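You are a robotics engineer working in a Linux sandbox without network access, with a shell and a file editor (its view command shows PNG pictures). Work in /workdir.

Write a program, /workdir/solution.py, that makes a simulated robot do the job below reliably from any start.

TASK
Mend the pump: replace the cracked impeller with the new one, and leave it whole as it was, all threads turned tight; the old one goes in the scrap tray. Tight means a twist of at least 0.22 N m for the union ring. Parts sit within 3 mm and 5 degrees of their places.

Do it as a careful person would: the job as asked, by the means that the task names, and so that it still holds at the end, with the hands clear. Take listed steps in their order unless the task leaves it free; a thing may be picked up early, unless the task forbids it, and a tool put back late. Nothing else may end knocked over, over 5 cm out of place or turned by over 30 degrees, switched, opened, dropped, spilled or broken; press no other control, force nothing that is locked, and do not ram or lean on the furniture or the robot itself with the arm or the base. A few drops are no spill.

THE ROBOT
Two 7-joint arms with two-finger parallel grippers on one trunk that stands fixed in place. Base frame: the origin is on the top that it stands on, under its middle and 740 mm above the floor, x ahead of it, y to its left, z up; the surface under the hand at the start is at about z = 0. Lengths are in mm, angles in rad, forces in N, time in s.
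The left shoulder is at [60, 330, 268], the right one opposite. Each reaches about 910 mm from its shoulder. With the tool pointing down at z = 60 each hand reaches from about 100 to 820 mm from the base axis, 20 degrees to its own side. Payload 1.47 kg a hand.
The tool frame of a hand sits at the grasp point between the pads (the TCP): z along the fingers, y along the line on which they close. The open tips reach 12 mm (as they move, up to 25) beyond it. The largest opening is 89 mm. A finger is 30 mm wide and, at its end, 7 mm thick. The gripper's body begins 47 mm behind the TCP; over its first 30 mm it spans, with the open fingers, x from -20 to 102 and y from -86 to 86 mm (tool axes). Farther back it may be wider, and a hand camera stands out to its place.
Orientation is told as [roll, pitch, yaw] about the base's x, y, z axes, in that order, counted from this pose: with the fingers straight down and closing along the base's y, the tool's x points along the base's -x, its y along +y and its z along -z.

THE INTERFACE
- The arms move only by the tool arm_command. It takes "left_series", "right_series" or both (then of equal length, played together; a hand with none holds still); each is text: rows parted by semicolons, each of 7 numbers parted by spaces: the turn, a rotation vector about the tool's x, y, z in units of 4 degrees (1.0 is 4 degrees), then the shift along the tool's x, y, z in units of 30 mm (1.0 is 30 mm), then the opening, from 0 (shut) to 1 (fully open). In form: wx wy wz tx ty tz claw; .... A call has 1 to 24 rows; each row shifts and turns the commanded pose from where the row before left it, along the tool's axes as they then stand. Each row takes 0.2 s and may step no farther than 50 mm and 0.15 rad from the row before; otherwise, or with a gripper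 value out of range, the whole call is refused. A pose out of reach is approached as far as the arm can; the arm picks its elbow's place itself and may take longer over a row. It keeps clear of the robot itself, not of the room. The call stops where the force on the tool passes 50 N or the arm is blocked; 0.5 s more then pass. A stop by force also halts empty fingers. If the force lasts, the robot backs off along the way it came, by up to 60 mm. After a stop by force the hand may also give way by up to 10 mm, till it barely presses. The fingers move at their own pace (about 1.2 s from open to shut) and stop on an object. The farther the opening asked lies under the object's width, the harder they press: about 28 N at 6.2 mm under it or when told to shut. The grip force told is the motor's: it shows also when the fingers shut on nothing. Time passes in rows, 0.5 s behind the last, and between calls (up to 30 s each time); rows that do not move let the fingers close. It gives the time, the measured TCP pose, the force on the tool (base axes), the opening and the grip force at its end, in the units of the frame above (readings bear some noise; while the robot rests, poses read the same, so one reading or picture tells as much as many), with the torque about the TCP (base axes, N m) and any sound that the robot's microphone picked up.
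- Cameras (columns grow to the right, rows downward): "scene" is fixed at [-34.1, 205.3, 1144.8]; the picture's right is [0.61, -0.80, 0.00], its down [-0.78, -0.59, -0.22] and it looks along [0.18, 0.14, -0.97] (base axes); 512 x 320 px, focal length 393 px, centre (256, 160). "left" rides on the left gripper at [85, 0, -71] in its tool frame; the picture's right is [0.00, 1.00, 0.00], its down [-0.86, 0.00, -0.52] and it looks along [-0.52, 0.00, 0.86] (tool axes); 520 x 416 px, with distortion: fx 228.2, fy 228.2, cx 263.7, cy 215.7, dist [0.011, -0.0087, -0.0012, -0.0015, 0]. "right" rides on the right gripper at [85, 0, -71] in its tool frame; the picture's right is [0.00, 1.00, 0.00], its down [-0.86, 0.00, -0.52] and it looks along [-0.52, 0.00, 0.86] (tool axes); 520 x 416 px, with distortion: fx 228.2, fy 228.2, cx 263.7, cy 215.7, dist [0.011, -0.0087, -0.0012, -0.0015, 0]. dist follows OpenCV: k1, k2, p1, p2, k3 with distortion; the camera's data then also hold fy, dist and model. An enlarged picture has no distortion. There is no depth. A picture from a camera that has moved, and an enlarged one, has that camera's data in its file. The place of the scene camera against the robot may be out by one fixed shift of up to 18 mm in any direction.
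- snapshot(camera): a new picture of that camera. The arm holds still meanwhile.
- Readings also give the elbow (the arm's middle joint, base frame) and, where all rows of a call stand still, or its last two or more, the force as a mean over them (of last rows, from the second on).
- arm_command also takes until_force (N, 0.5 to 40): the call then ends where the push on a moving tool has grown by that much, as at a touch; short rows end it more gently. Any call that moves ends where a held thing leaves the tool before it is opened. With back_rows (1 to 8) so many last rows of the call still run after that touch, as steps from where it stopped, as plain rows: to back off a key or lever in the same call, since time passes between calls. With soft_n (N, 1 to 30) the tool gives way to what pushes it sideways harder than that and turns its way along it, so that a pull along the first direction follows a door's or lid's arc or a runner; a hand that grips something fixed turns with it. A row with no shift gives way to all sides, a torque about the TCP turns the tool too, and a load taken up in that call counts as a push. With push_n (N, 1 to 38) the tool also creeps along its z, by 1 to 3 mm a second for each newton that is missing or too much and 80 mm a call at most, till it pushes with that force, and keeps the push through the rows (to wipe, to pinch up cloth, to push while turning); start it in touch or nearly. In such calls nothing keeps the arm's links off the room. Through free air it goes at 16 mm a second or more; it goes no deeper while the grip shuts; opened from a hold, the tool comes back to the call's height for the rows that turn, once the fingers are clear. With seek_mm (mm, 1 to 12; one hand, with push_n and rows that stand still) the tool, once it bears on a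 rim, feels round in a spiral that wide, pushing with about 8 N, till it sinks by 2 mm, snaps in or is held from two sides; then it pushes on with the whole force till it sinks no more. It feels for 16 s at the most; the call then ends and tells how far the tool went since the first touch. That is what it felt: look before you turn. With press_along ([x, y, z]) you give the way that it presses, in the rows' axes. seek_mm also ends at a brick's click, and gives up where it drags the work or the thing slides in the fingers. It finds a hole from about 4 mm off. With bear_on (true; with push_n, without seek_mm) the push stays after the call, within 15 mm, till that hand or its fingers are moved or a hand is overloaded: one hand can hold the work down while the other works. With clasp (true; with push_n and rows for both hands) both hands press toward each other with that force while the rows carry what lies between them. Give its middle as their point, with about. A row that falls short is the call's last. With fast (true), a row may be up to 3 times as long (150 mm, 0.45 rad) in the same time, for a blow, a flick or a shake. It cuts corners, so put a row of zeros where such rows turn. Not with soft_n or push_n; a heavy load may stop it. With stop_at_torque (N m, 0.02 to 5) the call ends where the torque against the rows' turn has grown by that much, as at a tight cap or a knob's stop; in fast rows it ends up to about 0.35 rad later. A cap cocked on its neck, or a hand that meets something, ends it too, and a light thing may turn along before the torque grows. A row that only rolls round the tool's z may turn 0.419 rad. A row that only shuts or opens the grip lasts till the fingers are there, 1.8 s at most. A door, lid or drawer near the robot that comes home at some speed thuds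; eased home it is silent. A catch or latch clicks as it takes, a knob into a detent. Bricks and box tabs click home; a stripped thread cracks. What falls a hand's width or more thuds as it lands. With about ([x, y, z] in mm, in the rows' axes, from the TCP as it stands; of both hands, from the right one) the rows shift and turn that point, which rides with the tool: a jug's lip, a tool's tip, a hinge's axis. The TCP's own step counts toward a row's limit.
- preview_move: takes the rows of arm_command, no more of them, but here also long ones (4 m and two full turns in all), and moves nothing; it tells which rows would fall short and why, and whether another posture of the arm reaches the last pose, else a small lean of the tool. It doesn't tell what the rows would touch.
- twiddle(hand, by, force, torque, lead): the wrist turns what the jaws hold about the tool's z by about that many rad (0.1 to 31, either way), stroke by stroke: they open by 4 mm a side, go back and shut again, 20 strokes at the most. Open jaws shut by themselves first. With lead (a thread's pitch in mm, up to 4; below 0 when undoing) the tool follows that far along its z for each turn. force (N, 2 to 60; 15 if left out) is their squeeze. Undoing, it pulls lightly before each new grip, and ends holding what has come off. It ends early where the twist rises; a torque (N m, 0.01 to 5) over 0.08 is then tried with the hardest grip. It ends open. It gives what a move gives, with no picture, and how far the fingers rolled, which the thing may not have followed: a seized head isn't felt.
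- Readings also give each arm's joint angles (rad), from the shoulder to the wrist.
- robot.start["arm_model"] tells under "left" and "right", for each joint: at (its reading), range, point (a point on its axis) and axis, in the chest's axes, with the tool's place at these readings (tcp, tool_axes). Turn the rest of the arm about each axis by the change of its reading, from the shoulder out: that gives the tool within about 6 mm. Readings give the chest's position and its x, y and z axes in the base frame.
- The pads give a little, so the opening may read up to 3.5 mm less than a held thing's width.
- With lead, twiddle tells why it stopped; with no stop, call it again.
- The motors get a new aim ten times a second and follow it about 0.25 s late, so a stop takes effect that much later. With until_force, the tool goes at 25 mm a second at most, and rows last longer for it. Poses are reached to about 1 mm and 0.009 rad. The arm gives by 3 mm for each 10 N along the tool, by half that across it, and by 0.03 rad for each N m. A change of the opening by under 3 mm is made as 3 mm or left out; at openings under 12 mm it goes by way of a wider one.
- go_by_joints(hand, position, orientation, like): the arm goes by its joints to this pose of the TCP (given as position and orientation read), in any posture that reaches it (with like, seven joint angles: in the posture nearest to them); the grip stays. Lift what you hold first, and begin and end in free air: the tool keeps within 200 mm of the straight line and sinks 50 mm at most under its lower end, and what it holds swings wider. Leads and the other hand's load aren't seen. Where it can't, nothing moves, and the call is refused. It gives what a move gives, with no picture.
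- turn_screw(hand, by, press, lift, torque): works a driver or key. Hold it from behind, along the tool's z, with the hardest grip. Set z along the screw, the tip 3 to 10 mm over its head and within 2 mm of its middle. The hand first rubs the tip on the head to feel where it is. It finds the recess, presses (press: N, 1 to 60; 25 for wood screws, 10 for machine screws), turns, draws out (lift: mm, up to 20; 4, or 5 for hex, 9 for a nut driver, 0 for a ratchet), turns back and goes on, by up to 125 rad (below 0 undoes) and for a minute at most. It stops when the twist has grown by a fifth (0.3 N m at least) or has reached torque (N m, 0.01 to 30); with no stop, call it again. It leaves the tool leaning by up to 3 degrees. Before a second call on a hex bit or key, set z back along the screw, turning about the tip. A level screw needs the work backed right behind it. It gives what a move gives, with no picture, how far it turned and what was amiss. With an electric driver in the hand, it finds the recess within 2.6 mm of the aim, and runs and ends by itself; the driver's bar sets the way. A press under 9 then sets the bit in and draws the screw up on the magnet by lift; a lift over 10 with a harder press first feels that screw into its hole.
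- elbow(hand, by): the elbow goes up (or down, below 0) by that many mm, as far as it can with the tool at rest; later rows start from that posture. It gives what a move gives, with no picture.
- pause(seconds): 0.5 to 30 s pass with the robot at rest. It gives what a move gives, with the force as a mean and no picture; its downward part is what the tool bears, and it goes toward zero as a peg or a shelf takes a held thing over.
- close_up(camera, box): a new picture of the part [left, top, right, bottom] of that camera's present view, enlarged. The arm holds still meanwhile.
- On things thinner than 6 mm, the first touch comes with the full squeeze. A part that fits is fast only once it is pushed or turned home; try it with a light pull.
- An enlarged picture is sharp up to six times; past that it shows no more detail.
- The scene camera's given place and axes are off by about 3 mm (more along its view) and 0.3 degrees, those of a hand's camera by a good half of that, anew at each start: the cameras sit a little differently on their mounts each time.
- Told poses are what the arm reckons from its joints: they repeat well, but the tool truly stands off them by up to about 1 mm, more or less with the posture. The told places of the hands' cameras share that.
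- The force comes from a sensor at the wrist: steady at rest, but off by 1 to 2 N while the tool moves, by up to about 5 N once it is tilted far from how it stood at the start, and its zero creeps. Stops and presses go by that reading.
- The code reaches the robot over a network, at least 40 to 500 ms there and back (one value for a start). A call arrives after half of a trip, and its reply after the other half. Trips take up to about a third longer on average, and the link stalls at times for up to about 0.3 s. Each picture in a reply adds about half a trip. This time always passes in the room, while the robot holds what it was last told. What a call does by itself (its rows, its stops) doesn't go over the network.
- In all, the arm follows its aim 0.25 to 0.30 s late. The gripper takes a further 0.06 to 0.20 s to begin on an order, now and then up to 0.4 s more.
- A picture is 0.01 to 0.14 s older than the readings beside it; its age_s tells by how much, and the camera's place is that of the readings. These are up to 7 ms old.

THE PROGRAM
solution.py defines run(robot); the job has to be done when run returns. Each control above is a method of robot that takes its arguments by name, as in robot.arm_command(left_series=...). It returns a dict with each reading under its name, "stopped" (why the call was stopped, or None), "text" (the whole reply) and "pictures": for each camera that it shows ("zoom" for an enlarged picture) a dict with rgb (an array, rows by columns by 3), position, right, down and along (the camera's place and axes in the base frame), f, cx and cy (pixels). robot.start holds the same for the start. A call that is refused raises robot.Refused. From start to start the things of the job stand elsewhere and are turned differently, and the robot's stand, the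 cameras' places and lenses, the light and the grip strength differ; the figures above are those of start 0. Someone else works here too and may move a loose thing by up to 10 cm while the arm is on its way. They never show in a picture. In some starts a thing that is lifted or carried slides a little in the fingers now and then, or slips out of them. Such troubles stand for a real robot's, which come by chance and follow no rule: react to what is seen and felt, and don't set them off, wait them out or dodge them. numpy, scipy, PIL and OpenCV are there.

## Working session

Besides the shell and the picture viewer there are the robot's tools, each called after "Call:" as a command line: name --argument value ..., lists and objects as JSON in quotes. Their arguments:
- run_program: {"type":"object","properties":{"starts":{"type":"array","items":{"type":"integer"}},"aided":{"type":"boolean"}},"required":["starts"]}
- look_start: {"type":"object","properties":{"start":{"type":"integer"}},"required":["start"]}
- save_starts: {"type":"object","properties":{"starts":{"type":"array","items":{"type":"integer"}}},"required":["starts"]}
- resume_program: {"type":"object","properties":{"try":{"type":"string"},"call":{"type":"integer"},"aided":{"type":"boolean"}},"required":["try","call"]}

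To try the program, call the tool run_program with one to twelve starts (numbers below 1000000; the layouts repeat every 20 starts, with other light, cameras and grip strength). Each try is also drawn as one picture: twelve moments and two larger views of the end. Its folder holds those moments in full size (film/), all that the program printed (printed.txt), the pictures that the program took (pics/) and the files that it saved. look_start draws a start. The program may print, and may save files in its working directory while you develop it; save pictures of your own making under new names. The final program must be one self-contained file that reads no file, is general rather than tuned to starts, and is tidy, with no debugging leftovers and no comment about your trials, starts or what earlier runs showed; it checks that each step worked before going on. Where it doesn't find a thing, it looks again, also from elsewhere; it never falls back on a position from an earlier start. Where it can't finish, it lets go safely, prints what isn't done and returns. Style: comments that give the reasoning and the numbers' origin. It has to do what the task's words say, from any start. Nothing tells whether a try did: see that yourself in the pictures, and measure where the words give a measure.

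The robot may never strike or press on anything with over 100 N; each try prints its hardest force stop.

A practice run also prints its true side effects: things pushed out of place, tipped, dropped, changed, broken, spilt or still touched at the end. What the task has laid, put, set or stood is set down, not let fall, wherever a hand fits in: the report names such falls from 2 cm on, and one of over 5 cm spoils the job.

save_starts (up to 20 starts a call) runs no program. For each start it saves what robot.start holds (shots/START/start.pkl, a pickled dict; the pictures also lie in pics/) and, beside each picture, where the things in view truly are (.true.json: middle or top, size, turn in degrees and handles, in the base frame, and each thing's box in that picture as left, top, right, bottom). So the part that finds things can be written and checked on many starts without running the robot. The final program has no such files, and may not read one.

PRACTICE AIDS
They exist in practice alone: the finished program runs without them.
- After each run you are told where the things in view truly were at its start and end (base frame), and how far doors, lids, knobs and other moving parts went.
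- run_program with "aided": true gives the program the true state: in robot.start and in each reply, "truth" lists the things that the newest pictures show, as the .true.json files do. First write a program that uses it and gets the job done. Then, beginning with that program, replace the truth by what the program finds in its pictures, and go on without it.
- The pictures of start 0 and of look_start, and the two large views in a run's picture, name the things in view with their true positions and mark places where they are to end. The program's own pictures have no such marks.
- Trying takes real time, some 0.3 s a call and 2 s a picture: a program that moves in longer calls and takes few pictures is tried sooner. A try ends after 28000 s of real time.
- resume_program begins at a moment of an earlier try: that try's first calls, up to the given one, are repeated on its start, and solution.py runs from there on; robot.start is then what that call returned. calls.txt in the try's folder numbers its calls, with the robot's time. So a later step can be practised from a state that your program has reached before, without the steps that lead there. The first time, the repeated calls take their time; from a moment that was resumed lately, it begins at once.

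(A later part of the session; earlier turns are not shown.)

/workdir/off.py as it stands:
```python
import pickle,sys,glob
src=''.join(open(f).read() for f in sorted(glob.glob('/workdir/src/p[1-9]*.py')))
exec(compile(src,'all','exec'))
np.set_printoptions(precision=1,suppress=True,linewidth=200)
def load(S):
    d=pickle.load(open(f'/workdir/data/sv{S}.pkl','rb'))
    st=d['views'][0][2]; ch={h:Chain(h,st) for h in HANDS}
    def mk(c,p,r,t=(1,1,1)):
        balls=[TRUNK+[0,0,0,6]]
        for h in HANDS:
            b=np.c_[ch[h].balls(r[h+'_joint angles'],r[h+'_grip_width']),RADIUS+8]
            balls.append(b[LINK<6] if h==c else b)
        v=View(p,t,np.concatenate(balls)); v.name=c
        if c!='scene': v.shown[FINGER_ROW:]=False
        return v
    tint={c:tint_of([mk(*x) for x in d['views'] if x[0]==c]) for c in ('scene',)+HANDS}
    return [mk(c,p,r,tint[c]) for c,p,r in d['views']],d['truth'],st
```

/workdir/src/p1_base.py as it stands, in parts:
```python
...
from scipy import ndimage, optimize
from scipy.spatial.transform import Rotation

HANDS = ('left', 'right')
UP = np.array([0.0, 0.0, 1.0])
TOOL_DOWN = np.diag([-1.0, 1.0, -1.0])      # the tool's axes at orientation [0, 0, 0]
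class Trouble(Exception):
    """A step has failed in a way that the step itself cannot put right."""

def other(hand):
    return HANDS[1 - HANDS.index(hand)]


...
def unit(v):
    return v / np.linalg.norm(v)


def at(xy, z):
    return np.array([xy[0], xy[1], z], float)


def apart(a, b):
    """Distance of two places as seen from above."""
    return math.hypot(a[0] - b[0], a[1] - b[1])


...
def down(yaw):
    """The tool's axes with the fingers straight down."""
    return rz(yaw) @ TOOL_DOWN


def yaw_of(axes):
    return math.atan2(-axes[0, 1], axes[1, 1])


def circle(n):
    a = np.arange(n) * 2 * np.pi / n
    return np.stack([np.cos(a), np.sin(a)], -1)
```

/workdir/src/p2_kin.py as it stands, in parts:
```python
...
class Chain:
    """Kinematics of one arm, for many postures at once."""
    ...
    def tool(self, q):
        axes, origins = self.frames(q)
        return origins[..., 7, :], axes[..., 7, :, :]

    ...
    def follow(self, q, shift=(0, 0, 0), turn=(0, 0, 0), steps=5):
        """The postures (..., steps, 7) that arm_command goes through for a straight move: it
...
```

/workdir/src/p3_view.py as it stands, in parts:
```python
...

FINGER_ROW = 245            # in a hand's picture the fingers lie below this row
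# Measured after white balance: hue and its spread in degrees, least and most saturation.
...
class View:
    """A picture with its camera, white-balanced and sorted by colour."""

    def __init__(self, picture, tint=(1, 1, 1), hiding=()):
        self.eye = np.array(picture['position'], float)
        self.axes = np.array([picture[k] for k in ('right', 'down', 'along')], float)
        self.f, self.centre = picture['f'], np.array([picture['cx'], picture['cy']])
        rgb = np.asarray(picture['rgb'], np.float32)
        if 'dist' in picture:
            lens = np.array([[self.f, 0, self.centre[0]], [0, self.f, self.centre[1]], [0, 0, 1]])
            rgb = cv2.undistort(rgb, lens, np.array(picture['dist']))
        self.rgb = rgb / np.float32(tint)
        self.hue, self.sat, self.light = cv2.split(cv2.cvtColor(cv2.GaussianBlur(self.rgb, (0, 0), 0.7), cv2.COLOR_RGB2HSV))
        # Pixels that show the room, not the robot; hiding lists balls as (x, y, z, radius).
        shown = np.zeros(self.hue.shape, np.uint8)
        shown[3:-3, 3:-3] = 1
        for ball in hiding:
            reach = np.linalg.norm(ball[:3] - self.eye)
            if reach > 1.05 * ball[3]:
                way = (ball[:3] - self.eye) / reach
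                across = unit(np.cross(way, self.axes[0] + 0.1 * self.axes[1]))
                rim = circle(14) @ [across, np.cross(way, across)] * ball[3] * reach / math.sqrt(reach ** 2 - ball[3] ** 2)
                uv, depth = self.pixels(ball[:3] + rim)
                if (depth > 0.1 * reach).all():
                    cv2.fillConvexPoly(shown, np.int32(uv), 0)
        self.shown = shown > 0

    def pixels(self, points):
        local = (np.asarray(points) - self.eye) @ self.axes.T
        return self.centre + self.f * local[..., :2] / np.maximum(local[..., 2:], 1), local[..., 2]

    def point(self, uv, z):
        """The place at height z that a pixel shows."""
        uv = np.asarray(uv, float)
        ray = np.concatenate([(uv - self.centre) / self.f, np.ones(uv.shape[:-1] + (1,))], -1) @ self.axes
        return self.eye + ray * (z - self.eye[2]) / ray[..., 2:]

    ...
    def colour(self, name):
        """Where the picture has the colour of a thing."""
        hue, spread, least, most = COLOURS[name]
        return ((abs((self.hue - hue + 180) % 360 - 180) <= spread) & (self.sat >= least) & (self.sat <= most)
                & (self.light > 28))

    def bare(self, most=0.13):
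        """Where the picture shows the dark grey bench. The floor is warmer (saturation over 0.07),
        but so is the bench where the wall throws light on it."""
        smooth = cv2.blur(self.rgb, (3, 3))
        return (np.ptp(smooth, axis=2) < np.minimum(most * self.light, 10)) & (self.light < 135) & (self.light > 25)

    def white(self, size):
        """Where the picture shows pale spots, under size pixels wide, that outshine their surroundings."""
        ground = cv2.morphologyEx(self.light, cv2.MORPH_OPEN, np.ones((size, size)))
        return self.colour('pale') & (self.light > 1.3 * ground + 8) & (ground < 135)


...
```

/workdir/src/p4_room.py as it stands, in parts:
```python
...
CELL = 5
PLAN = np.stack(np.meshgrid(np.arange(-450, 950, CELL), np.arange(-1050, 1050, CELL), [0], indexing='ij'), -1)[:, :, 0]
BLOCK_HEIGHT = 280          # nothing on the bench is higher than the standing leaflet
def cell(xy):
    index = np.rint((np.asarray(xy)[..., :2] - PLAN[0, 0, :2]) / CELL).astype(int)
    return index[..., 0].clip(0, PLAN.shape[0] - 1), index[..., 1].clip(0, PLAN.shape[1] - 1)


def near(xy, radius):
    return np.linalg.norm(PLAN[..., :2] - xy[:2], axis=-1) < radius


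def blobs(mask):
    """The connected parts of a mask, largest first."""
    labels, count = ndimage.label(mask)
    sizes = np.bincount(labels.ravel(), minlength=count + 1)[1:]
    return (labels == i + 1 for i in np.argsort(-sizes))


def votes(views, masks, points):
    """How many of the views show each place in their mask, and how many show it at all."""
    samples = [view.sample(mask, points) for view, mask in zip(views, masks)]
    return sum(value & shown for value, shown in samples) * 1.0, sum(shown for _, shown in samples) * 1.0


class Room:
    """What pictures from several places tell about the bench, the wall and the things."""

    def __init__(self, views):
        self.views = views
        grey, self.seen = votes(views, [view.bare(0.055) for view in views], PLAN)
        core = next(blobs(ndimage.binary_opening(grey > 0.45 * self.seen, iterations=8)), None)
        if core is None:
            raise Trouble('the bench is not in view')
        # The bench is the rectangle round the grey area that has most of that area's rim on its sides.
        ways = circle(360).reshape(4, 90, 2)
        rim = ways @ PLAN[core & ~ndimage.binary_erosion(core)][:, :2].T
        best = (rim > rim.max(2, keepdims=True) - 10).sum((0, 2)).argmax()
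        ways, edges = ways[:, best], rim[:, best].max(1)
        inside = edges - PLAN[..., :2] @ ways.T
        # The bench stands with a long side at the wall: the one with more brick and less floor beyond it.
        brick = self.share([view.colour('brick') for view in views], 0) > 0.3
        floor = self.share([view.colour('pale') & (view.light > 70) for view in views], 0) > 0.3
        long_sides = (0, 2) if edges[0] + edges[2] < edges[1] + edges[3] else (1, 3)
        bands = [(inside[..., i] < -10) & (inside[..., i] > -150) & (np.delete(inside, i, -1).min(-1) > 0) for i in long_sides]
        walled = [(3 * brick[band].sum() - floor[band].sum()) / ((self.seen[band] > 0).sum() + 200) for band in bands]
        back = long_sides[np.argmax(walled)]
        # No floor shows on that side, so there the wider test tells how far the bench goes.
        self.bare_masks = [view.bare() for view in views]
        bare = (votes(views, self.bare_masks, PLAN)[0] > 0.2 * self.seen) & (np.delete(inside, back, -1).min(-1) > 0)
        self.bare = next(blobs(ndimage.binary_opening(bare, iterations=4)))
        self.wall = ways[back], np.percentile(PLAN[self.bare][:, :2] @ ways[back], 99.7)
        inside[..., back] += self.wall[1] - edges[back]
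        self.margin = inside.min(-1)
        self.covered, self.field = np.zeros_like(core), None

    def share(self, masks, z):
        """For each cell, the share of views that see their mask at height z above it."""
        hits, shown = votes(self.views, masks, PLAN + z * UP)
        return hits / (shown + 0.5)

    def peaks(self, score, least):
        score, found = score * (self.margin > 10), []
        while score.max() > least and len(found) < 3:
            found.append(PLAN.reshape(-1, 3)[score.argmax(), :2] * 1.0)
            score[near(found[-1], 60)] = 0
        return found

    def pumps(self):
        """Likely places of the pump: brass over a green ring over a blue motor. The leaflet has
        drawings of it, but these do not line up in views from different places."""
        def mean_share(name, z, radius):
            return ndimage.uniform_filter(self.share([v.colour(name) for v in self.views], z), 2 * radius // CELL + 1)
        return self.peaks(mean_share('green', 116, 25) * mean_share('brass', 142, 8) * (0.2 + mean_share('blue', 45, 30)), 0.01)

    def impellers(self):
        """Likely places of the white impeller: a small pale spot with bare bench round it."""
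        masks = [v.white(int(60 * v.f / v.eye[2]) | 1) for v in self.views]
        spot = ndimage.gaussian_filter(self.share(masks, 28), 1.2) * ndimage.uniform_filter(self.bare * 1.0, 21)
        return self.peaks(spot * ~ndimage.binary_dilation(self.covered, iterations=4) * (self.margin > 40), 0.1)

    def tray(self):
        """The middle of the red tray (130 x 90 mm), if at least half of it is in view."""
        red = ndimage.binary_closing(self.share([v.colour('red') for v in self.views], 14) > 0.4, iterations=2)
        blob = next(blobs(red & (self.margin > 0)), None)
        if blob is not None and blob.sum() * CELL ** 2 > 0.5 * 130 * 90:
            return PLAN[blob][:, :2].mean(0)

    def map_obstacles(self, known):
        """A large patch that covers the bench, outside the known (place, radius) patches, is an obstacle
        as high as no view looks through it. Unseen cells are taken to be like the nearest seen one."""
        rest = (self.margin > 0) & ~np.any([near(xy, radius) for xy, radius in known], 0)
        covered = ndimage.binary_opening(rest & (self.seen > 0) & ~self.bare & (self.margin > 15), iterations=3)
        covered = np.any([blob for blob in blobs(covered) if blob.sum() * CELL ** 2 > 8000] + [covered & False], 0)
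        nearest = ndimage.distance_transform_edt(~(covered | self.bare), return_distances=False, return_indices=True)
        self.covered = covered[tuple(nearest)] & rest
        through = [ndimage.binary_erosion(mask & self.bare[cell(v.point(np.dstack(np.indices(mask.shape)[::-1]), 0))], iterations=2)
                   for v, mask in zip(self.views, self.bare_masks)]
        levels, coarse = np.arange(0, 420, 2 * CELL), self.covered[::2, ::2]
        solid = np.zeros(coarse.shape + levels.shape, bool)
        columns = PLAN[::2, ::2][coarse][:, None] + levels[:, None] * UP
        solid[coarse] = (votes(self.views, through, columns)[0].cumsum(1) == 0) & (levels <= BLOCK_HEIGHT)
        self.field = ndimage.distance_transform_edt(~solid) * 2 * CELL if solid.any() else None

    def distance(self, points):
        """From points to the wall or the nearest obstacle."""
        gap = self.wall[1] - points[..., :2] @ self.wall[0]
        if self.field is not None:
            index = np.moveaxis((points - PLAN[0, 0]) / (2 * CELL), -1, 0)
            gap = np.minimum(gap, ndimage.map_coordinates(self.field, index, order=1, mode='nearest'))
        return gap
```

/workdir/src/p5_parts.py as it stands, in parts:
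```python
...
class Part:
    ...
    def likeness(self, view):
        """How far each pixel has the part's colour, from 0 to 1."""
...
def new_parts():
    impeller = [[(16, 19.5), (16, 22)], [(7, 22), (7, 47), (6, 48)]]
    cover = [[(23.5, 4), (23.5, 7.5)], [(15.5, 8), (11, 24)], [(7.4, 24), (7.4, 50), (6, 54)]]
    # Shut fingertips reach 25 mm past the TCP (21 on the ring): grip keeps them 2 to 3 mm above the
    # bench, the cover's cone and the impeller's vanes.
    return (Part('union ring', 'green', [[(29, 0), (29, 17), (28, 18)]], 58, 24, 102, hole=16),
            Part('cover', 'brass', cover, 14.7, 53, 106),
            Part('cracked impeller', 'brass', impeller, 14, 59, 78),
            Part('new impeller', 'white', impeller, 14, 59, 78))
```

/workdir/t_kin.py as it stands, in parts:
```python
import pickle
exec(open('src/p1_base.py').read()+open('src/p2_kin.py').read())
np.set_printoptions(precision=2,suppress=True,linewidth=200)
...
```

```bash
cd /workdir && python - <<'E'
s=open('src/p5_parts.py').read()
s=s.replace("[[(16, 19.5), (16, 22)], [(7, 22), (7, 47), (6, 48)]]","[[(16, 21.3), (16, 23.8)], [(7, 23), (7, 47), (6, 48)]]")
s=s.replace("[[(23.5, 4), (23.5, 7.5)], [(15.5, 8), (11, 24)],","[[(23.5, 5), (23.5, 8.5)], [(15.5, 8), (11, 24)],")
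open('src/p5_parts.py','w').write(s)
s=open('src/p1_base.py').read()
s=s.replace("from scipy.spatial.transform","from scipy.spatial.distance import cdist\nfrom scipy.spatial.transform")
open('src/p1_base.py','w').write(s)
s=open('src/p3_view.py').read()
a=s.index("        # Pixels that show the room"); b=s.index("    def pixels")
s=s[:a]+'''        self.shown = np.pad(np.ones(np.subtract(self.hue.shape, 6), bool), 3)     # pixels that count

    def hide(self, balls):
        """Leave out the pixels that these balls (x, y, z, radius) cover."""
        hidden = np.zeros(self.shown.shape, np.uint8)
        for ball in balls:
            reach = np.linalg.norm(ball[:3] - self.eye)
            if reach > 1.05 * ball[3]:
                way = (ball[:3] - self.eye) / reach
                across = unit(np.cross(way, self.axes[0] + 0.1 * self.axes[1]))
                rim = circle(14) @ [across, np.cross(way, across)] * ball[3] * reach / math.sqrt(reach ** 2 - ball[3] ** 2)
                uv, depth = self.pixels(ball[:3] + rim)
                if (depth > 0.1 * reach).all():
                    cv2.fillConvexPoly(hidden, np.int32(uv), 1)
        self.shown &= hidden == 0

'''+s[b:]
s=s.replace("def __init__(self, picture, tint=(1, 1, 1), hiding=()):","def __init__(self, picture, tint=(1, 1, 1)):")
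open('src/p3_view.py','w').write(s)
s=open('off.py').read()
s=s.replace("v=View(p,t,np.concatenate(balls));","v=View(p,t); v.hide(np.concatenate(balls));")
open('off.py','w').write(s)

s=open('src/p4_room.py').read()
a=s.index("    def share("); b=s.index("    def distance")
s=s[:a]+'''    def peaks(self, score, least):
        score, found = score * (self.margin > 10), []
        while score.max() > least and len(found) < 3:
            found.append(PLAN.reshape(-1, 3)[score.argmax(), :2] * 1.0)
            score[near(found[-1], 60)] = 0
        return found

    def pumps(self):
        """Likely places of the pump: brass over a green ring over a blue motor. The leaflet has
        drawings of it, but these do not line up in views from different places."""
        def mean_share(name, z, radius):
            return ndimage.uniform_filter(share(self.views, [v.colour(name) for v in self.views], z), 2 * radius // CELL + 1)
        return self.peaks(mean_share('green', 116, 25) * mean_share('brass', 142, 8) * (0.2 + mean_share('blue', 45, 30)), 0.01)

    def tray(self, views):
        """The middle of the red tray (130 x 90 mm), if most of it is in view."""
        blob = next(blobs((share(views, [v.colour('red') for v in views], 14) > 0.4) & (self.margin > 0)), None)
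        if blob is not None and blob.sum() * CELL ** 2 > 0.5 * 130 * 90:
            middle, sides, _ = cv2.minAreaRect(np.float32(PLAN[blob][:, :2]))
            if min(sides) > 65 and 100 < max(sides) < 190:
                return np.array(middle)

    def sightings(self, part, views, taken):
        """Likely places of a loose part: a spot of its colour, with bare bench round it, outside
        the taken (place, radius) patches."""
        masks = [v.white(int(60 * v.f / v.eye[2]) | 1) if part.colour == 'white' else part.likeness(v) > 0.7 for v in views]
        spot = ndimage.gaussian_filter(share(views, masks, 0.55 * part.height), 0.45 * part.radius / CELL)
        allowed = ~ndimage.binary_dilation(self.covered, iterations=4) & ~patches(taken) & (self.margin > 25)
        return self.peaks(spot * ndimage.uniform_filter(1.0 * (self.bare | (self.seen == 0)), 21) * allowed, 0.08)

    def map_obstacles(self, pump, known):
        """A large patch that covers the bench, outside the known (place, radius) patches, is an obstacle
        as high as no view looks through it. Hidden cells are taken to be like the nearest seen one."""
        for view in self.views:
            view.hide([(*pump, z, radius) for z, radius in ((30, 48), (70, 48), (110, 42), (150, 24))])
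        self.seen = votes(self.views, self.bare_masks, PLAN)[1]
        rest = (self.margin > 0) & ~patches(known)
        covered = ndimage.binary_opening(rest & (self.seen > 0) & ~self.bare & (self.margin > 15), iterations=3)
        covered = np.any([blob for blob in blobs(covered) if blob.sum() * CELL ** 2 > 8000] + [covered & False], 0)
        nearest = ndimage.distance_transform_edt(~covered & ~self.bare & rest, return_distances=False, return_indices=True)
        self.covered = covered[tuple(nearest)] & rest
        through = [ndimage.binary_erosion(mask & self.bare[cell(v.point(np.dstack(np.indices(mask.shape)[::-1]), 0))], iterations=2)
                   for v, mask in zip(self.views, self.bare_masks)]
        levels, coarse = np.arange(0, 420, 2 * CELL), self.covered[::2, ::2]
        solid = np.zeros(coarse.shape + levels.shape, bool)
        columns = PLAN[::2, ::2][coarse][:, None] + levels[:, None] * UP
        solid[coarse] = (votes(self.views, through, columns)[0].cumsum(1) == 0) & (levels <= BLOCK_HEIGHT)
        self.field = ndimage.distance_transform_edt(~solid) * 2 * CELL if solid.any() else None

'''+s[b:]
s=s.replace("self.share([view","share(views, [view")
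s=s.replace('''class Room:''','''def share(views, masks, z):
    """For each cell, the share of the views that see their mask at height z above it."""
    hits, shown = votes(views, masks, PLAN + z * UP)
    return hits / (shown + 0.5)


class Room:''')
s=s.replace('''def blobs(''','''def patches(discs):
    return np.any([near(xy, radius) for xy, radius in discs], 0)


def blobs(''')
s=s.replace("np.linalg.norm(PLAN[..., :2] - xy[:2], axis=-1) < radius","np.hypot(PLAN[..., 0] - xy[0], PLAN[..., 1] - xy[1]) < radius")
s=s.replace("covered = covered[tuple(nearest)]","covered = covered[tuple(nearest)]").replace("~covered & ~self.bare & rest, return","~covered & ~self.bare, return")
open('src/p4_room.py','w').write(s)
E
cat > src/p6_arms.py <<'E'


# ------------------------------------------------------------------ moving and looking

OPENING = 89                # the jaws' largest opening
CARRY = 205                 # TCP height for travel: whatever is held then clears the pump by 20 mm


def ball_gap(points, radii, balls):
    """The least gap between each set of balls (..., n, 3) and fixed ones (x, y, z, radius)."""
    gaps = (cdist(points.reshape(-1, 3), balls[:, :3]) - balls[:, 3]).min(1)
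    return (gaps.reshape(points.shape[:-1]) - radii).min(-1)


def between(a, b, count):
    return a[..., None, :] + (b - a)[..., None, :] * np.linspace(0, 1, count)[:, None]


class Arms:
    """Both arms: their readings, cameras and straight moves, and the planning of longer ones."""

    def __init__(self, robot):
        self.robot, self.state = robot, robot.start
        self.chain = {hand: Chain(hand, robot.start) for hand in HANDS}
        self.claw = {hand: min(1.0, self.read(hand, 'grip_width') / OPENING) for hand in HANDS}
        self.held = dict.fromkeys(HANDS)
        self.tint = dict.fromkeys(HANDS + ('scene',), (1, 1, 1))
        self.random = np.random.default_rng(0)
        self.room = None
        self.things = lambda: []        # upright cylinders on the bench: (place, radius, height)

    def call(self, control, **arguments):
        reply = getattr(self.robot, control)(**arguments)
        if 'left_position' in reply:
            self.state = reply
        watch(self, control, arguments, reply)  #D
        return reply

    def read(self, hand, what):
        return np.array(self.state[f'{hand}_{what}'], float)

    def place(self, hand):
        return self.read(hand, 'position')

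    def axes(self, hand):
        return Rotation.from_euler('xyz', self.read(hand, 'orientation')).as_matrix() @ TOOL_DOWN

    def joints(self, hand):
        return self.read(hand, 'joint angles')

    def balls(self, hand):
        return np.column_stack([self.chain[hand].balls(self.joints(hand), self.read(hand, 'grip_width')), RADIUS])

    # ---- pictures

    def robot_balls(self, camera):
        """The parts of the robot that a camera may have in view, a little enlarged."""
        balls = [self.balls(hand)[LINK < (6 if hand == camera else 8)] for hand in HANDS]
        return np.concatenate(balls + [TRUNK]) + [0, 0, 0, 8]

    def view(self, camera, picture, balls):
        view = View(picture, self.tint[camera])
        view.hide(balls)
        if camera in HANDS:
            view.shown[FINGER_ROW:] = False
        return view

    def look(self, camera):
        return self.view(camera, self.call('snapshot', camera=camera)['pictures'][camera], self.robot_balls(camera))

    def zoom(self, hand, point, half):
        """An enlarged picture of what lies within half mm of a point."""
        lens = self.robot.start['pictures'][hand]
        height, width = np.shape(lens['rgb'])[:2]
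        x, y, z = self.axes(hand).T @ (point - self.place(hand)) - CAMERA
        depth = CAMERA_ALONG @ (x, z)
        middle = np.array([lens['cx'], lens['cy']]) + lens['f'] * np.array([y, CAMERA_DOWN @ (x, z)]) / depth
        size = np.array([1.25, 1]) * np.clip(half * lens['f'] / depth, 36, height / 2 - 1)
        middle = middle.clip(size, [width, height] - size)
        box = [int(v) for v in (*(middle - size), *(middle + size))]
        return View(self.call('close_up', camera=hand, box=box)['pictures']['zoom'], self.tint[hand])

    # ---- straight moves

    def shift(self, hand, by=(0, 0, 0), turn=(0, 0, 0), step=25, spin=0.14, **stops):
        """Shift the tool (base axes) and turn it (its own axes) in even rows of at most step mm
        and spin rad. Gives the reason if the move was stopped."""
        by, turn, axes = np.array(by, float), np.array(turn, float), self.axes(hand)
        count = max(1, math.ceil(np.linalg.norm(by) / step), math.ceil(np.linalg.norm(turn) / spin))
        rows = [' '.join(f'{v:.5f}' for v in (*np.degrees(turn) / 4 / count,
                                              *Rotation.from_rotvec(-turn * i / count).apply(axes.T @ by) / 30 / count,
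                                              self.claw[hand])) for i in range(count)]
        for first in range(0, count, 24):
            reply = self.call('arm_command', **{f'{hand}_series': '; '.join(rows[first:first + 24])}, **stops)
            if reply['stopped']:
                return reply['stopped']

    def move(self, hand, place, axes=None, **how):
        """Go straight to a pose, upright unless axes are given. Meant to begin in free air, where
        the measured pose is the commanded one."""
        axes = down(yaw_of(self.axes(hand))) if axes is None else axes
        return self.shift(hand, place - self.place(hand), Rotation.from_matrix(self.axes(hand).T @ axes).as_rotvec(), **how)

    def settle(self, hand, place, axes=None):
        """Go to a pose in free air and take out what the first move has missed."""
        for _ in range(3):
            if self.move(hand, place, axes) or np.linalg.norm(self.place(hand) - place) < 0.35:
                return

    def rise(self, hand, height=CARRY, **how):
        if self.place(hand)[2] < height - 3:
            return self.shift(hand, (height - self.place(hand)[2]) * UP, **how)

    def jaws(self, hand, opening):
        """Set the opening and give the width that the jaws come to."""
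        self.claw[hand] = float(np.clip(opening / OPENING, 0, 1))
        self.shift(hand)
        return float(self.read(hand, 'grip_width'))

    # ---- planning

    def slack(self, hand, q, opening, touching=None, avoid=None):
        """How much more than a safe gap (mm) the postures q keep from the room, the things, the
        trunk, the other arm's column, the balls in avoid, the arm itself and its joints' limits.
        A thing at the place touching is what the hand works on, and does not count."""
        chain, part = self.chain[hand], self.held[hand]
        balls = chain.balls(q, opening)
        points, radii = balls[..., ~COLUMN, :], RADIUS[~COLUMN]
        gaps = [(points[..., 2] - radii + 30 * FINGERS[~COLUMN]).min(-1) - 10]
        if part and touching is None:
            place, axes = chain.tool(q)
            load = place + axes[..., 2] * (part.grip - part.radius)
            points, radii = np.concatenate([points, load[..., None, :]], -2), np.append(radii, part.radius + 3)
        fixed = np.concatenate([TRUNK, self.balls(other(hand))[COLUMN]] + ([] if avoid is None else [avoid]))
        own = np.linalg.norm(balls[..., LINK >= 6, None, :] - balls[..., None, LINK <= 2, :], axis=-1)
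        gaps += [(self.room.distance(points) - radii).min(-1) - 12,
                 ball_gap(points, radii, fixed) - 10,
                 (own - RADIUS[LINK >= 6, None] - RADIUS[LINK <= 2]).min((-1, -2)) - 8,
                 200 * (np.minimum(q - chain.range[:, 0], chain.range[:, 1] - q).min(-1) - 0.06),
                 100 * (2.6 - abs(q[..., 3]))]        # the elbow is straight at 2.74 rad
        for xy, radius, height in self.things():
            if touching is None or apart(xy, touching) > 20:
                out = np.hypot(points[..., 0] - xy[0], points[..., 1] - xy[1]) - radius
                gaps.append((np.hypot(out.clip(0), (points[..., 2] - height).clip(0)) - radii).min(-1) - 3)
        return np.min(gaps, 0)

    def options(self, hand, xy, low, opening, roll=0, like=None):
        """Ways to work at a place, best first: (slack, postures from the travel height straight down
        to low and on through a turn by roll). With like, postures near that one are preferred."""
        chain = self.chain[hand]
        q = np.concatenate([chain.postures(at(xy, low), down(yaw), 30) for yaw in np.arange(24) * np.pi / 12])
        if len(q) == 0:
            return []
        usual, weight = (self.joints(hand), 0.25) if like is None else (like, 3)

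        def cost(slack, q):
            return 3 * np.exp(-np.maximum(slack, -60) / 15) + weight * np.linalg.norm((q - usual) * [1, 1, 1, 1, 1, 1, 0.6], axis=-1)
        q = q[np.argsort(cost(self.slack(hand, q, opening, xy), q))[:400 if roll else 120]]
        sweeps = [chain.follow(q, (CARRY - low) * UP, steps=4)[:, ::-1], q[:, None]]
        if roll:
            sweeps.append(chain.follow(q, turn=roll * UP))
            sweeps.append(chain.follow(sweeps[-1][:, -1], (CARRY - low) * UP, steps=2))
        sweeps = np.concatenate(sweeps, 1)
        slack = self.slack(hand, sweeps, opening, xy).min(1)
        return [(slack[i], sweeps[i]) for i in np.argsort(cost(slack, q))[:40] if slack[i] > -8]

    def path(self, hand, goal, avoid=None):
        """Postures to pass through, on straight lines in joint space, or None."""
        start, opening = self.joints(hand), self.read(hand, 'grip_width')
        need = min(4, self.slack(hand, np.array([start, goal]), opening, avoid=avoid).min() - 2)
        count = 8 + int(12 * abs(goal - start).max())
        if self.slack(hand, between(start, goal, count), opening, avoid=avoid).min() > need:
            return [start, goal]
        for spread in (0.15, 0.3, 0.5, 0.8, 1.1):
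            vias = start + (goal - start) * self.random.uniform(0.2, 0.8, (150, 1)) + self.random.normal(0, spread, (150, 7))
            vias = vias[self.slack(hand, vias, opening, avoid=avoid) > need + 10][:40]
            if len(vias):
                legs = np.concatenate([between(start, vias, count), between(vias, goal, count)], 1)
                length = np.linalg.norm(vias - start, axis=1) + np.linalg.norm(vias - goal, axis=1)
                clear = self.slack(hand, legs, opening, avoid=avoid).min(1) > need
                if clear.any():
                    return [start, vias[clear][length[clear].argmin()], goal]

    def travel(self, hand, path):
        """Follow a path in pieces short enough that go_by_joints has no other way to take."""
        for a, b in zip(path, path[1:]):
            for q in between(a, b, 1 + math.ceil((abs(b - a) * [1, 1, 1, 1, 1, 1, 0.45]).max() / 0.8 + 1e-6))[1:]:
                place, axes = self.chain[hand].tool(q)
                try:
                    reply = self.call('go_by_joints', hand=hand, position=place.tolist(), like=q.tolist(),
                                      orientation=Rotation.from_matrix(axes @ TOOL_DOWN).as_euler('xyz').tolist())
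                except self.robot.Refused as error:
                    note('refused', error)  #D
                    return False
                if reply['stopped'] or abs(self.joints(hand) - q).max() > 0.3:
                    note('travel ended', reply['stopped'], self.joints(hand) - q)  #D
                    return False
        return True

    def make_way(self, hand, swept):
        """See that this idle arm is clear of the balls that the other is going to sweep."""
        chain, now = self.chain[hand], self.joints(hand)

        def gap(q):
            return ball_gap(chain.balls(q, OPENING)[..., ~COLUMN, :], RADIUS[~COLUMN], swept)
        if gap(now) > 25:
            return True
        # Postures with the arm in an upright plane and the fingers down.
        q = np.array([(turn, lean, 0, bend, 0, bend - lean, now[6]) for turn in np.arange(-3, 3.1, 0.25)
                      for lean in (-0.9, -0.6, -0.3, 0, 0.3, 0.6) for bend in (0.7, 1.1, 1.5, 1.9, 2.3)])
        q = q[chain.tool(q)[0][:, 2] > 300]
        avoid = self.balls(other(hand))
        slack, gaps = self.slack(hand, q, OPENING, avoid=avoid), gap(q)
        cost = 3 * np.exp(-slack.clip(-60) / 20) + 6 * np.exp(-gaps / 60) + 0.4 * np.linalg.norm(q - now, axis=1)
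        for i in [i for i in np.argsort(cost) if slack[i] > -8 and gaps[i] > 12][:6]:
            path = self.path(hand, q[i], avoid)
            note('make way', hand, q[i], slack[i], gaps[i], path and len(path))  #D
            if path and self.travel(hand, path):
                return True
        return gap(self.joints(hand)) > 10

    def visit(self, hand, xy, low, opening, roll=0, like=None):
        """Bring a hand to the travel height over xy, ready to go down to low. Gives the posture that
        it will have down there."""
        for each in HANDS:
            self.rise(each)
        options = self.options(hand, xy, low, opening, roll, like)
        for slack, sweep in options[:3] + options[3::6]:
            path = self.path(hand, sweep[0])
            note('visit', hand, xy, 'slack', slack, sweep[4], path and len(path))  #D
            if path:
                postures = np.concatenate([between(a, b, 14) for a, b in zip(path, path[1:])] + [sweep])
                balls = self.chain[hand].balls(postures, OPENING)
                swept = np.column_stack([balls.reshape(-1, 3), np.tile(RADIUS + 20 * FINGERS, len(postures))])
                if self.make_way(other(hand), swept) and self.travel(hand, path):
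                    return sweep[4]
                self.check_grip(hand)
        raise Trouble(f'the {hand} hand finds no way to ({xy[0]:.0f}, {xy[1]:.0f})')

    def check_grip(self, hand):
        part = self.held[hand]
        if part and self.read(hand, 'grip_width') < part.width - 6:
            self.held[hand] = None
            raise Lost(part)
E
python - <<'E'
s=open('/workdir/src/p3_view.py').read()
s=s.replace("FINGER_ROW = 245 ","""# A hand's camera in the tool's axes: its place, and the (x, z) of its view and its picture's down.
CAMERA, CAMERA_ALONG, CAMERA_DOWN = np.array([85, 0, -71]), np.array([-0.52, 0.86]), np.array([-0.86, -0.52])
FINGER_ROW = 245 """)
open('/workdir/src/p3_view.py','w').write(s)
s=open('/workdir/src/p1_base.py').read()
s=s.replace('''def other(''','''class Lost(Exception):
    """The part in the hand has slipped out of it."""


def other(''')
open('/workdir/src/p1_base.py','w').write(s)
E
cat > t_plan.py <<'E'
from off import *
import time
def note(*a): pass
def watch(*a): pass
np.set_printoptions(precision=2)
class Fake:
    def __init__(s,st): s.start=st
for S in map(int,sys.argv[1:]):
    V,T,st=load(S); R=Room(V); A=Arms(Fake(st)); A.room=R
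    if S==0: print(A.chain['left'].range.T, A.chain['right'].range.T, A.chain['left'].tool(np.array([.3,.3,0,1.5,0,1.2,0]))[1][:,2],A.chain['right'].tool(np.array([.3,.3,0,1.5,0,1.2,0]))[1][:,2])
    tp=np.array(T['union ring']['centre'][:2]); ti=np.array(T['new impeller']['centre'][:2]); tt=np.array(T['scrap']['top'][:2])
    P=R.pumps()[0]; tr=R.tray(V)
    R.map_obstacles(P,[(P,85),(tr,90),((60,330),70),((60,-330),70),((0,0),60)])
    I=R.sightings(new_parts()[3],V,[(P,55),(tr,50)])
    A.things=lambda:[(tp,80,14),(tp,58,100),(tp,31,126),(tp,12,160),(ti,16,48),(tt,80,24)]
    out=[]; t0=time.time()
    for h in HANDS:
        out.append(f'| {h} now {A.slack(h,A.joints(h),89):.0f}')
        for n,xy,low,op,roll in (('pump',tp,124,74,np.pi/2),('imp',ti,59,34,0),('tray',tt,63,34,0)):
            o=A.options(h,xy,low,op,roll)
            out.append(f'{n} {o[0][0]:.0f}' +('F' if o[0][1][4][5]<0 else '') if o else f'{n} --')
    print(S,(I[0]-ti).round(),(tr-tt).round(),*out,round(time.time()-t0,1))
E
python t_plan.py $(seq 0 19)
```

```text
[[-3.05 -2.02 -3.05 -0.05 -3.05 -1.66 -3.05]
 [ 3.05  2.06  3.05  3.16  3.05  3.11  3.05]] [[-3.05 -2.02 -3.05 -0.05 -3.05 -1.66 -3.05]
 [ 3.05  2.06  3.05  3.16  3.05  3.11  3.05]] [ 0.13 -0.04 -0.99] [ 0.13  0.04 -0.99]
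0 [-5.  2.] [0. 2.] | left now 75 pump 36F imp 41F tray 18F | right now 105 pump 77 imp 58F tray -- 0.4
1 [5. 3.] [-2.  0.] | left now 87 pump 24 imp -8 tray -- | right now 50 pump 8F imp -7 tray 62 0.4
2 [2. 2.] [ 2. -2.] | left now 50 pump -7F imp -- tray 45 | right now 100 pump 46 imp 10 tray 38F 0.4
3 [-4. -1.] [0. 2.] | left now 49 pump 49F imp 43 tray 3F | right now 27 pump 52 imp 23 tray -- 0.4
4 [-2. -2.] [ 0. -2.] | left now 56 pump -2F imp -- tray 16 | right now 93 pump 62 imp 10 tray 54 0.4
5 [-3. -5.] [0. 0.] | left now 69 pump 49F imp 32 tray 3F | right now 98 pump 58 imp 31 tray -- 0.4
6 [ 9. -2.] [-0. -1.] | left now 88 pump 24 imp 9F tray -- | right now 66 pump 8F imp 9 tray 62 0.4
7 [-10.  -4.] [-5. -2.] | left now 48 pump 49F imp 26 tray -- | right now 70 pump 31 imp 13F tray -- 0.4
8 [2. 1.] [0. 0.] | left now 47 pump -7F imp -- tray 59 | right now 91 pump -6 imp 21 tray 5F 0.4
9 [-5.  4.] [3. 8.] | left now 66 pump 49F imp 54 tray -- | right now 77 pump 31 imp 7F tray -- 0.4
10 [-1.  4.] [-5. 10.] | left now 38 pump 49F imp 28 tray 3F | right now 106 pump 58 imp 34 tray -- 0.4
11 [0. 3.] [2. 2.] | left now 41 pump 22F imp 51 tray 19F | right now 89 pump 66 imp 33F tray -- 0.4
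12 [2. 0.] [-2.  0.] | left now 62 pump -- imp 15F tray 62 | right now 109 pump 24 imp -- tray 61F 0.4
13 [ 5. -4.] [ 0. -8.] | left now 116 pump -- imp -3F tray -- | right now 69 pump -- imp 28 tray 53 0.4
14 [-7.  2.] [-3.  2.] | left now 37 pump 46F imp 13F tray -- | right now 102 pump 29 imp 14 tray -- 0.4
15 [4. 3.] [-7.  0.] | left now 94 pump 29 imp 2 tray -- | right now 46 pump -- imp 0F tray 62 0.4
16 [-3.  5.] [0. 5.] | left now 69 pump 49F imp 58 tray 3F | right now 100 pump 58 imp 5F tray -- 0.5
17 [-1. -5.] [0. 5.] | left now 40 pump 56F imp 18 tray -- | right now 100 pump 42 imp 18 tray -- 0.4
18 [ 1. -2.] [5. 2.] | left now 62 pump 26 imp 16 tray -- | right now 53 pump 41 imp 16 tray -- 0.4
19 [-5.  5.] [0. 5.] | left now 63 pump 49F imp 4F tray 3F | right now 92 pump 58 imp 4 tray -- 0.4
```

```bash
cd /workdir && python - <<'E'
s=open('src/p6_arms.py').read()
s=s.replace("100 * (2.6 - abs(q[..., 3]))]        # the elbow is straight at 2.74 rad","100 * (q[..., 3] - 0.55)]           # the elbow is straight at 0.4 rad")
s=s.replace("(turn, lean, 0, bend, 0, bend - lean, now[6])","(turn, lean, 0, bend, 0, np.pi - bend - lean, now[6])")
s=s.replace("for bend in (0.7, 1.1, 1.5, 1.9, 2.3)","for bend in (1.1, 1.4, 1.7, 2.0, 2.3)")
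s=s.replace("        return np.min(gaps, 0)","        self.gaps = gaps  #D\n        return np.min(gaps, 0)")
open('src/p6_arms.py','w').write(s)
s=open('t_plan.py').read()
s=s.replace("if o else f'{n} --')","if o else f'{n} --')\n            if o and o[0][0]<12: A.slack(h,o[0][1],op,xy); out[-1]+='('+'bench room fixed self lim str b o r c i t'.split()[np.array(A.gaps).min(1).argmin()]+')'")
open('t_plan.py','w').write(s)
E
python t_plan.py $(seq 0 19) | cut -d'|' -f2- | cat -n
```

```text
     1	[[-3.05 -2.02 -3.05 -0.05 -3.05 -1.66 -3.05]
     2	 [ 3.05  2.06  3.05  3.16  3.05  3.11  3.05]] [[-3.05 -2.02 -3.05 -0.05 -3.05 -1.66 -3.05]
     3	 [ 3.05  2.06  3.05  3.16  3.05  3.11  3.05]] [ 0.13 -0.04 -0.99] [ 0.13  0.04 -0.99]
     4	 left now 97 pump 82 imp 41 tray 38 | right now 92 pump 104 imp 44 tray -- 0.5
     5	 left now 118 pump 39 imp -7(fixed) tray -- | right now 70 pump 29 imp -7(fixed) tray 62 0.5
     6	 left now 50 pump 24F imp 7F(o) tray -- | right now 105 pump 47 imp 10(fixed) tray 62 0.4
     7	 left now 108 pump 91 imp 49 tray 62F | right now 27 pump 52 imp 41 tray -- 0.4
     8	 left now 56 pump 23F imp -- tray 15 | right now 95 pump 52 imp 10(fixed) tray 62 0.4
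     9	 left now 92 pump 73 imp 32 tray 62F | right now 98 pump 79 imp 31 tray -- 0.4
    10	 left now 117 pump 39 imp 9(fixed) tray -- | right now 88 pump 29 imp 9(fixed) tray 62 0.4
    11	 left now 83 pump 91 imp 50 tray 59F | right now 70 pump 99 imp 39 tray -- 0.5
    12	 left now 72 pump -6(room) imp 17F tray 32 | right now 114 pump -6(room) imp 21 tray 34 0.5
    13	 left now 116 pump 66 imp 58 tray 58F | right now 77 pump 52 imp 41 tray -- 0.4
    14	 left now 76 pump 73 imp 34 tray 62F | right now 99 pump 64 imp 34 tray -- 0.5
    15	 left now 89 pump 62 imp 58 tray 43 | right now 85 pump 96 imp 58 tray -- 0.5
    16	 left now 76 pump 4F(self) imp 43 tray 1(str) | right now 96 pump 24 imp -- tray 62 0.4
    17	 left now 89 pump -- imp 31F tray -- | right now 69 pump -- imp 32 tray 53 0.4
    18	 left now 57 pump 29 imp 14 tray 59F | right now 103 pump 49 imp 14 tray -- 0.4
    19	 left now 111 pump 29 imp 2(o) tray -- | right now 86 pump 32F imp 2(o) tray 62 0.5
    20	 left now 96 pump 96 imp 58 tray 62F | right now 105 pump 123 imp 35 tray -- 0.4
    21	 left now 40 pump 49 imp 18 tray 50F | right now 100 pump 54 imp 18 tray -- 0.4
    22	 left now 123 pump 63 imp 16 tray 58F | right now 53 pump 54 imp 16 tray -- 0.4
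    23	 left now 85 pump 54 imp 4(o) tray 62F | right now 113 pump 60 imp 4(o) tray -- 0.4
```

```bash
cd /workdir && python - <<'E'
import pickle,cv2,numpy as np
ims=[]
for S,idx in ((13,(0,3,5)),(8,(0,3,6)),(1,(0,3,5))):
    d=pickle.load(open(f'data/sv{S}.pkl','rb')); print(S,d['truth']['union ring']['centre'],d['truth']['new impeller']['centre'])
    for i in idx:
        im=cv2.resize(d['views'][i][1]['rgb'][:,:,::-1],(520,416)); cv2.putText(im,str(S),(3,14),0,0.5,(0,255,255),1); ims.append(im)
cv2.imwrite('pics/m.png',np.vstack([np.hstack(ims[i:i+3]) for i in (0,3,6)]))
E
```

```text
13 [113.0, -99.0, 111.0] [90.0, 119.0, 24.0]
8 [10.0, 150.0, 111.0] [138.0, 224.0, 24.0]
1 [113.0, -99.0, 111.0] [105.0, 12.0, 24.0]
```

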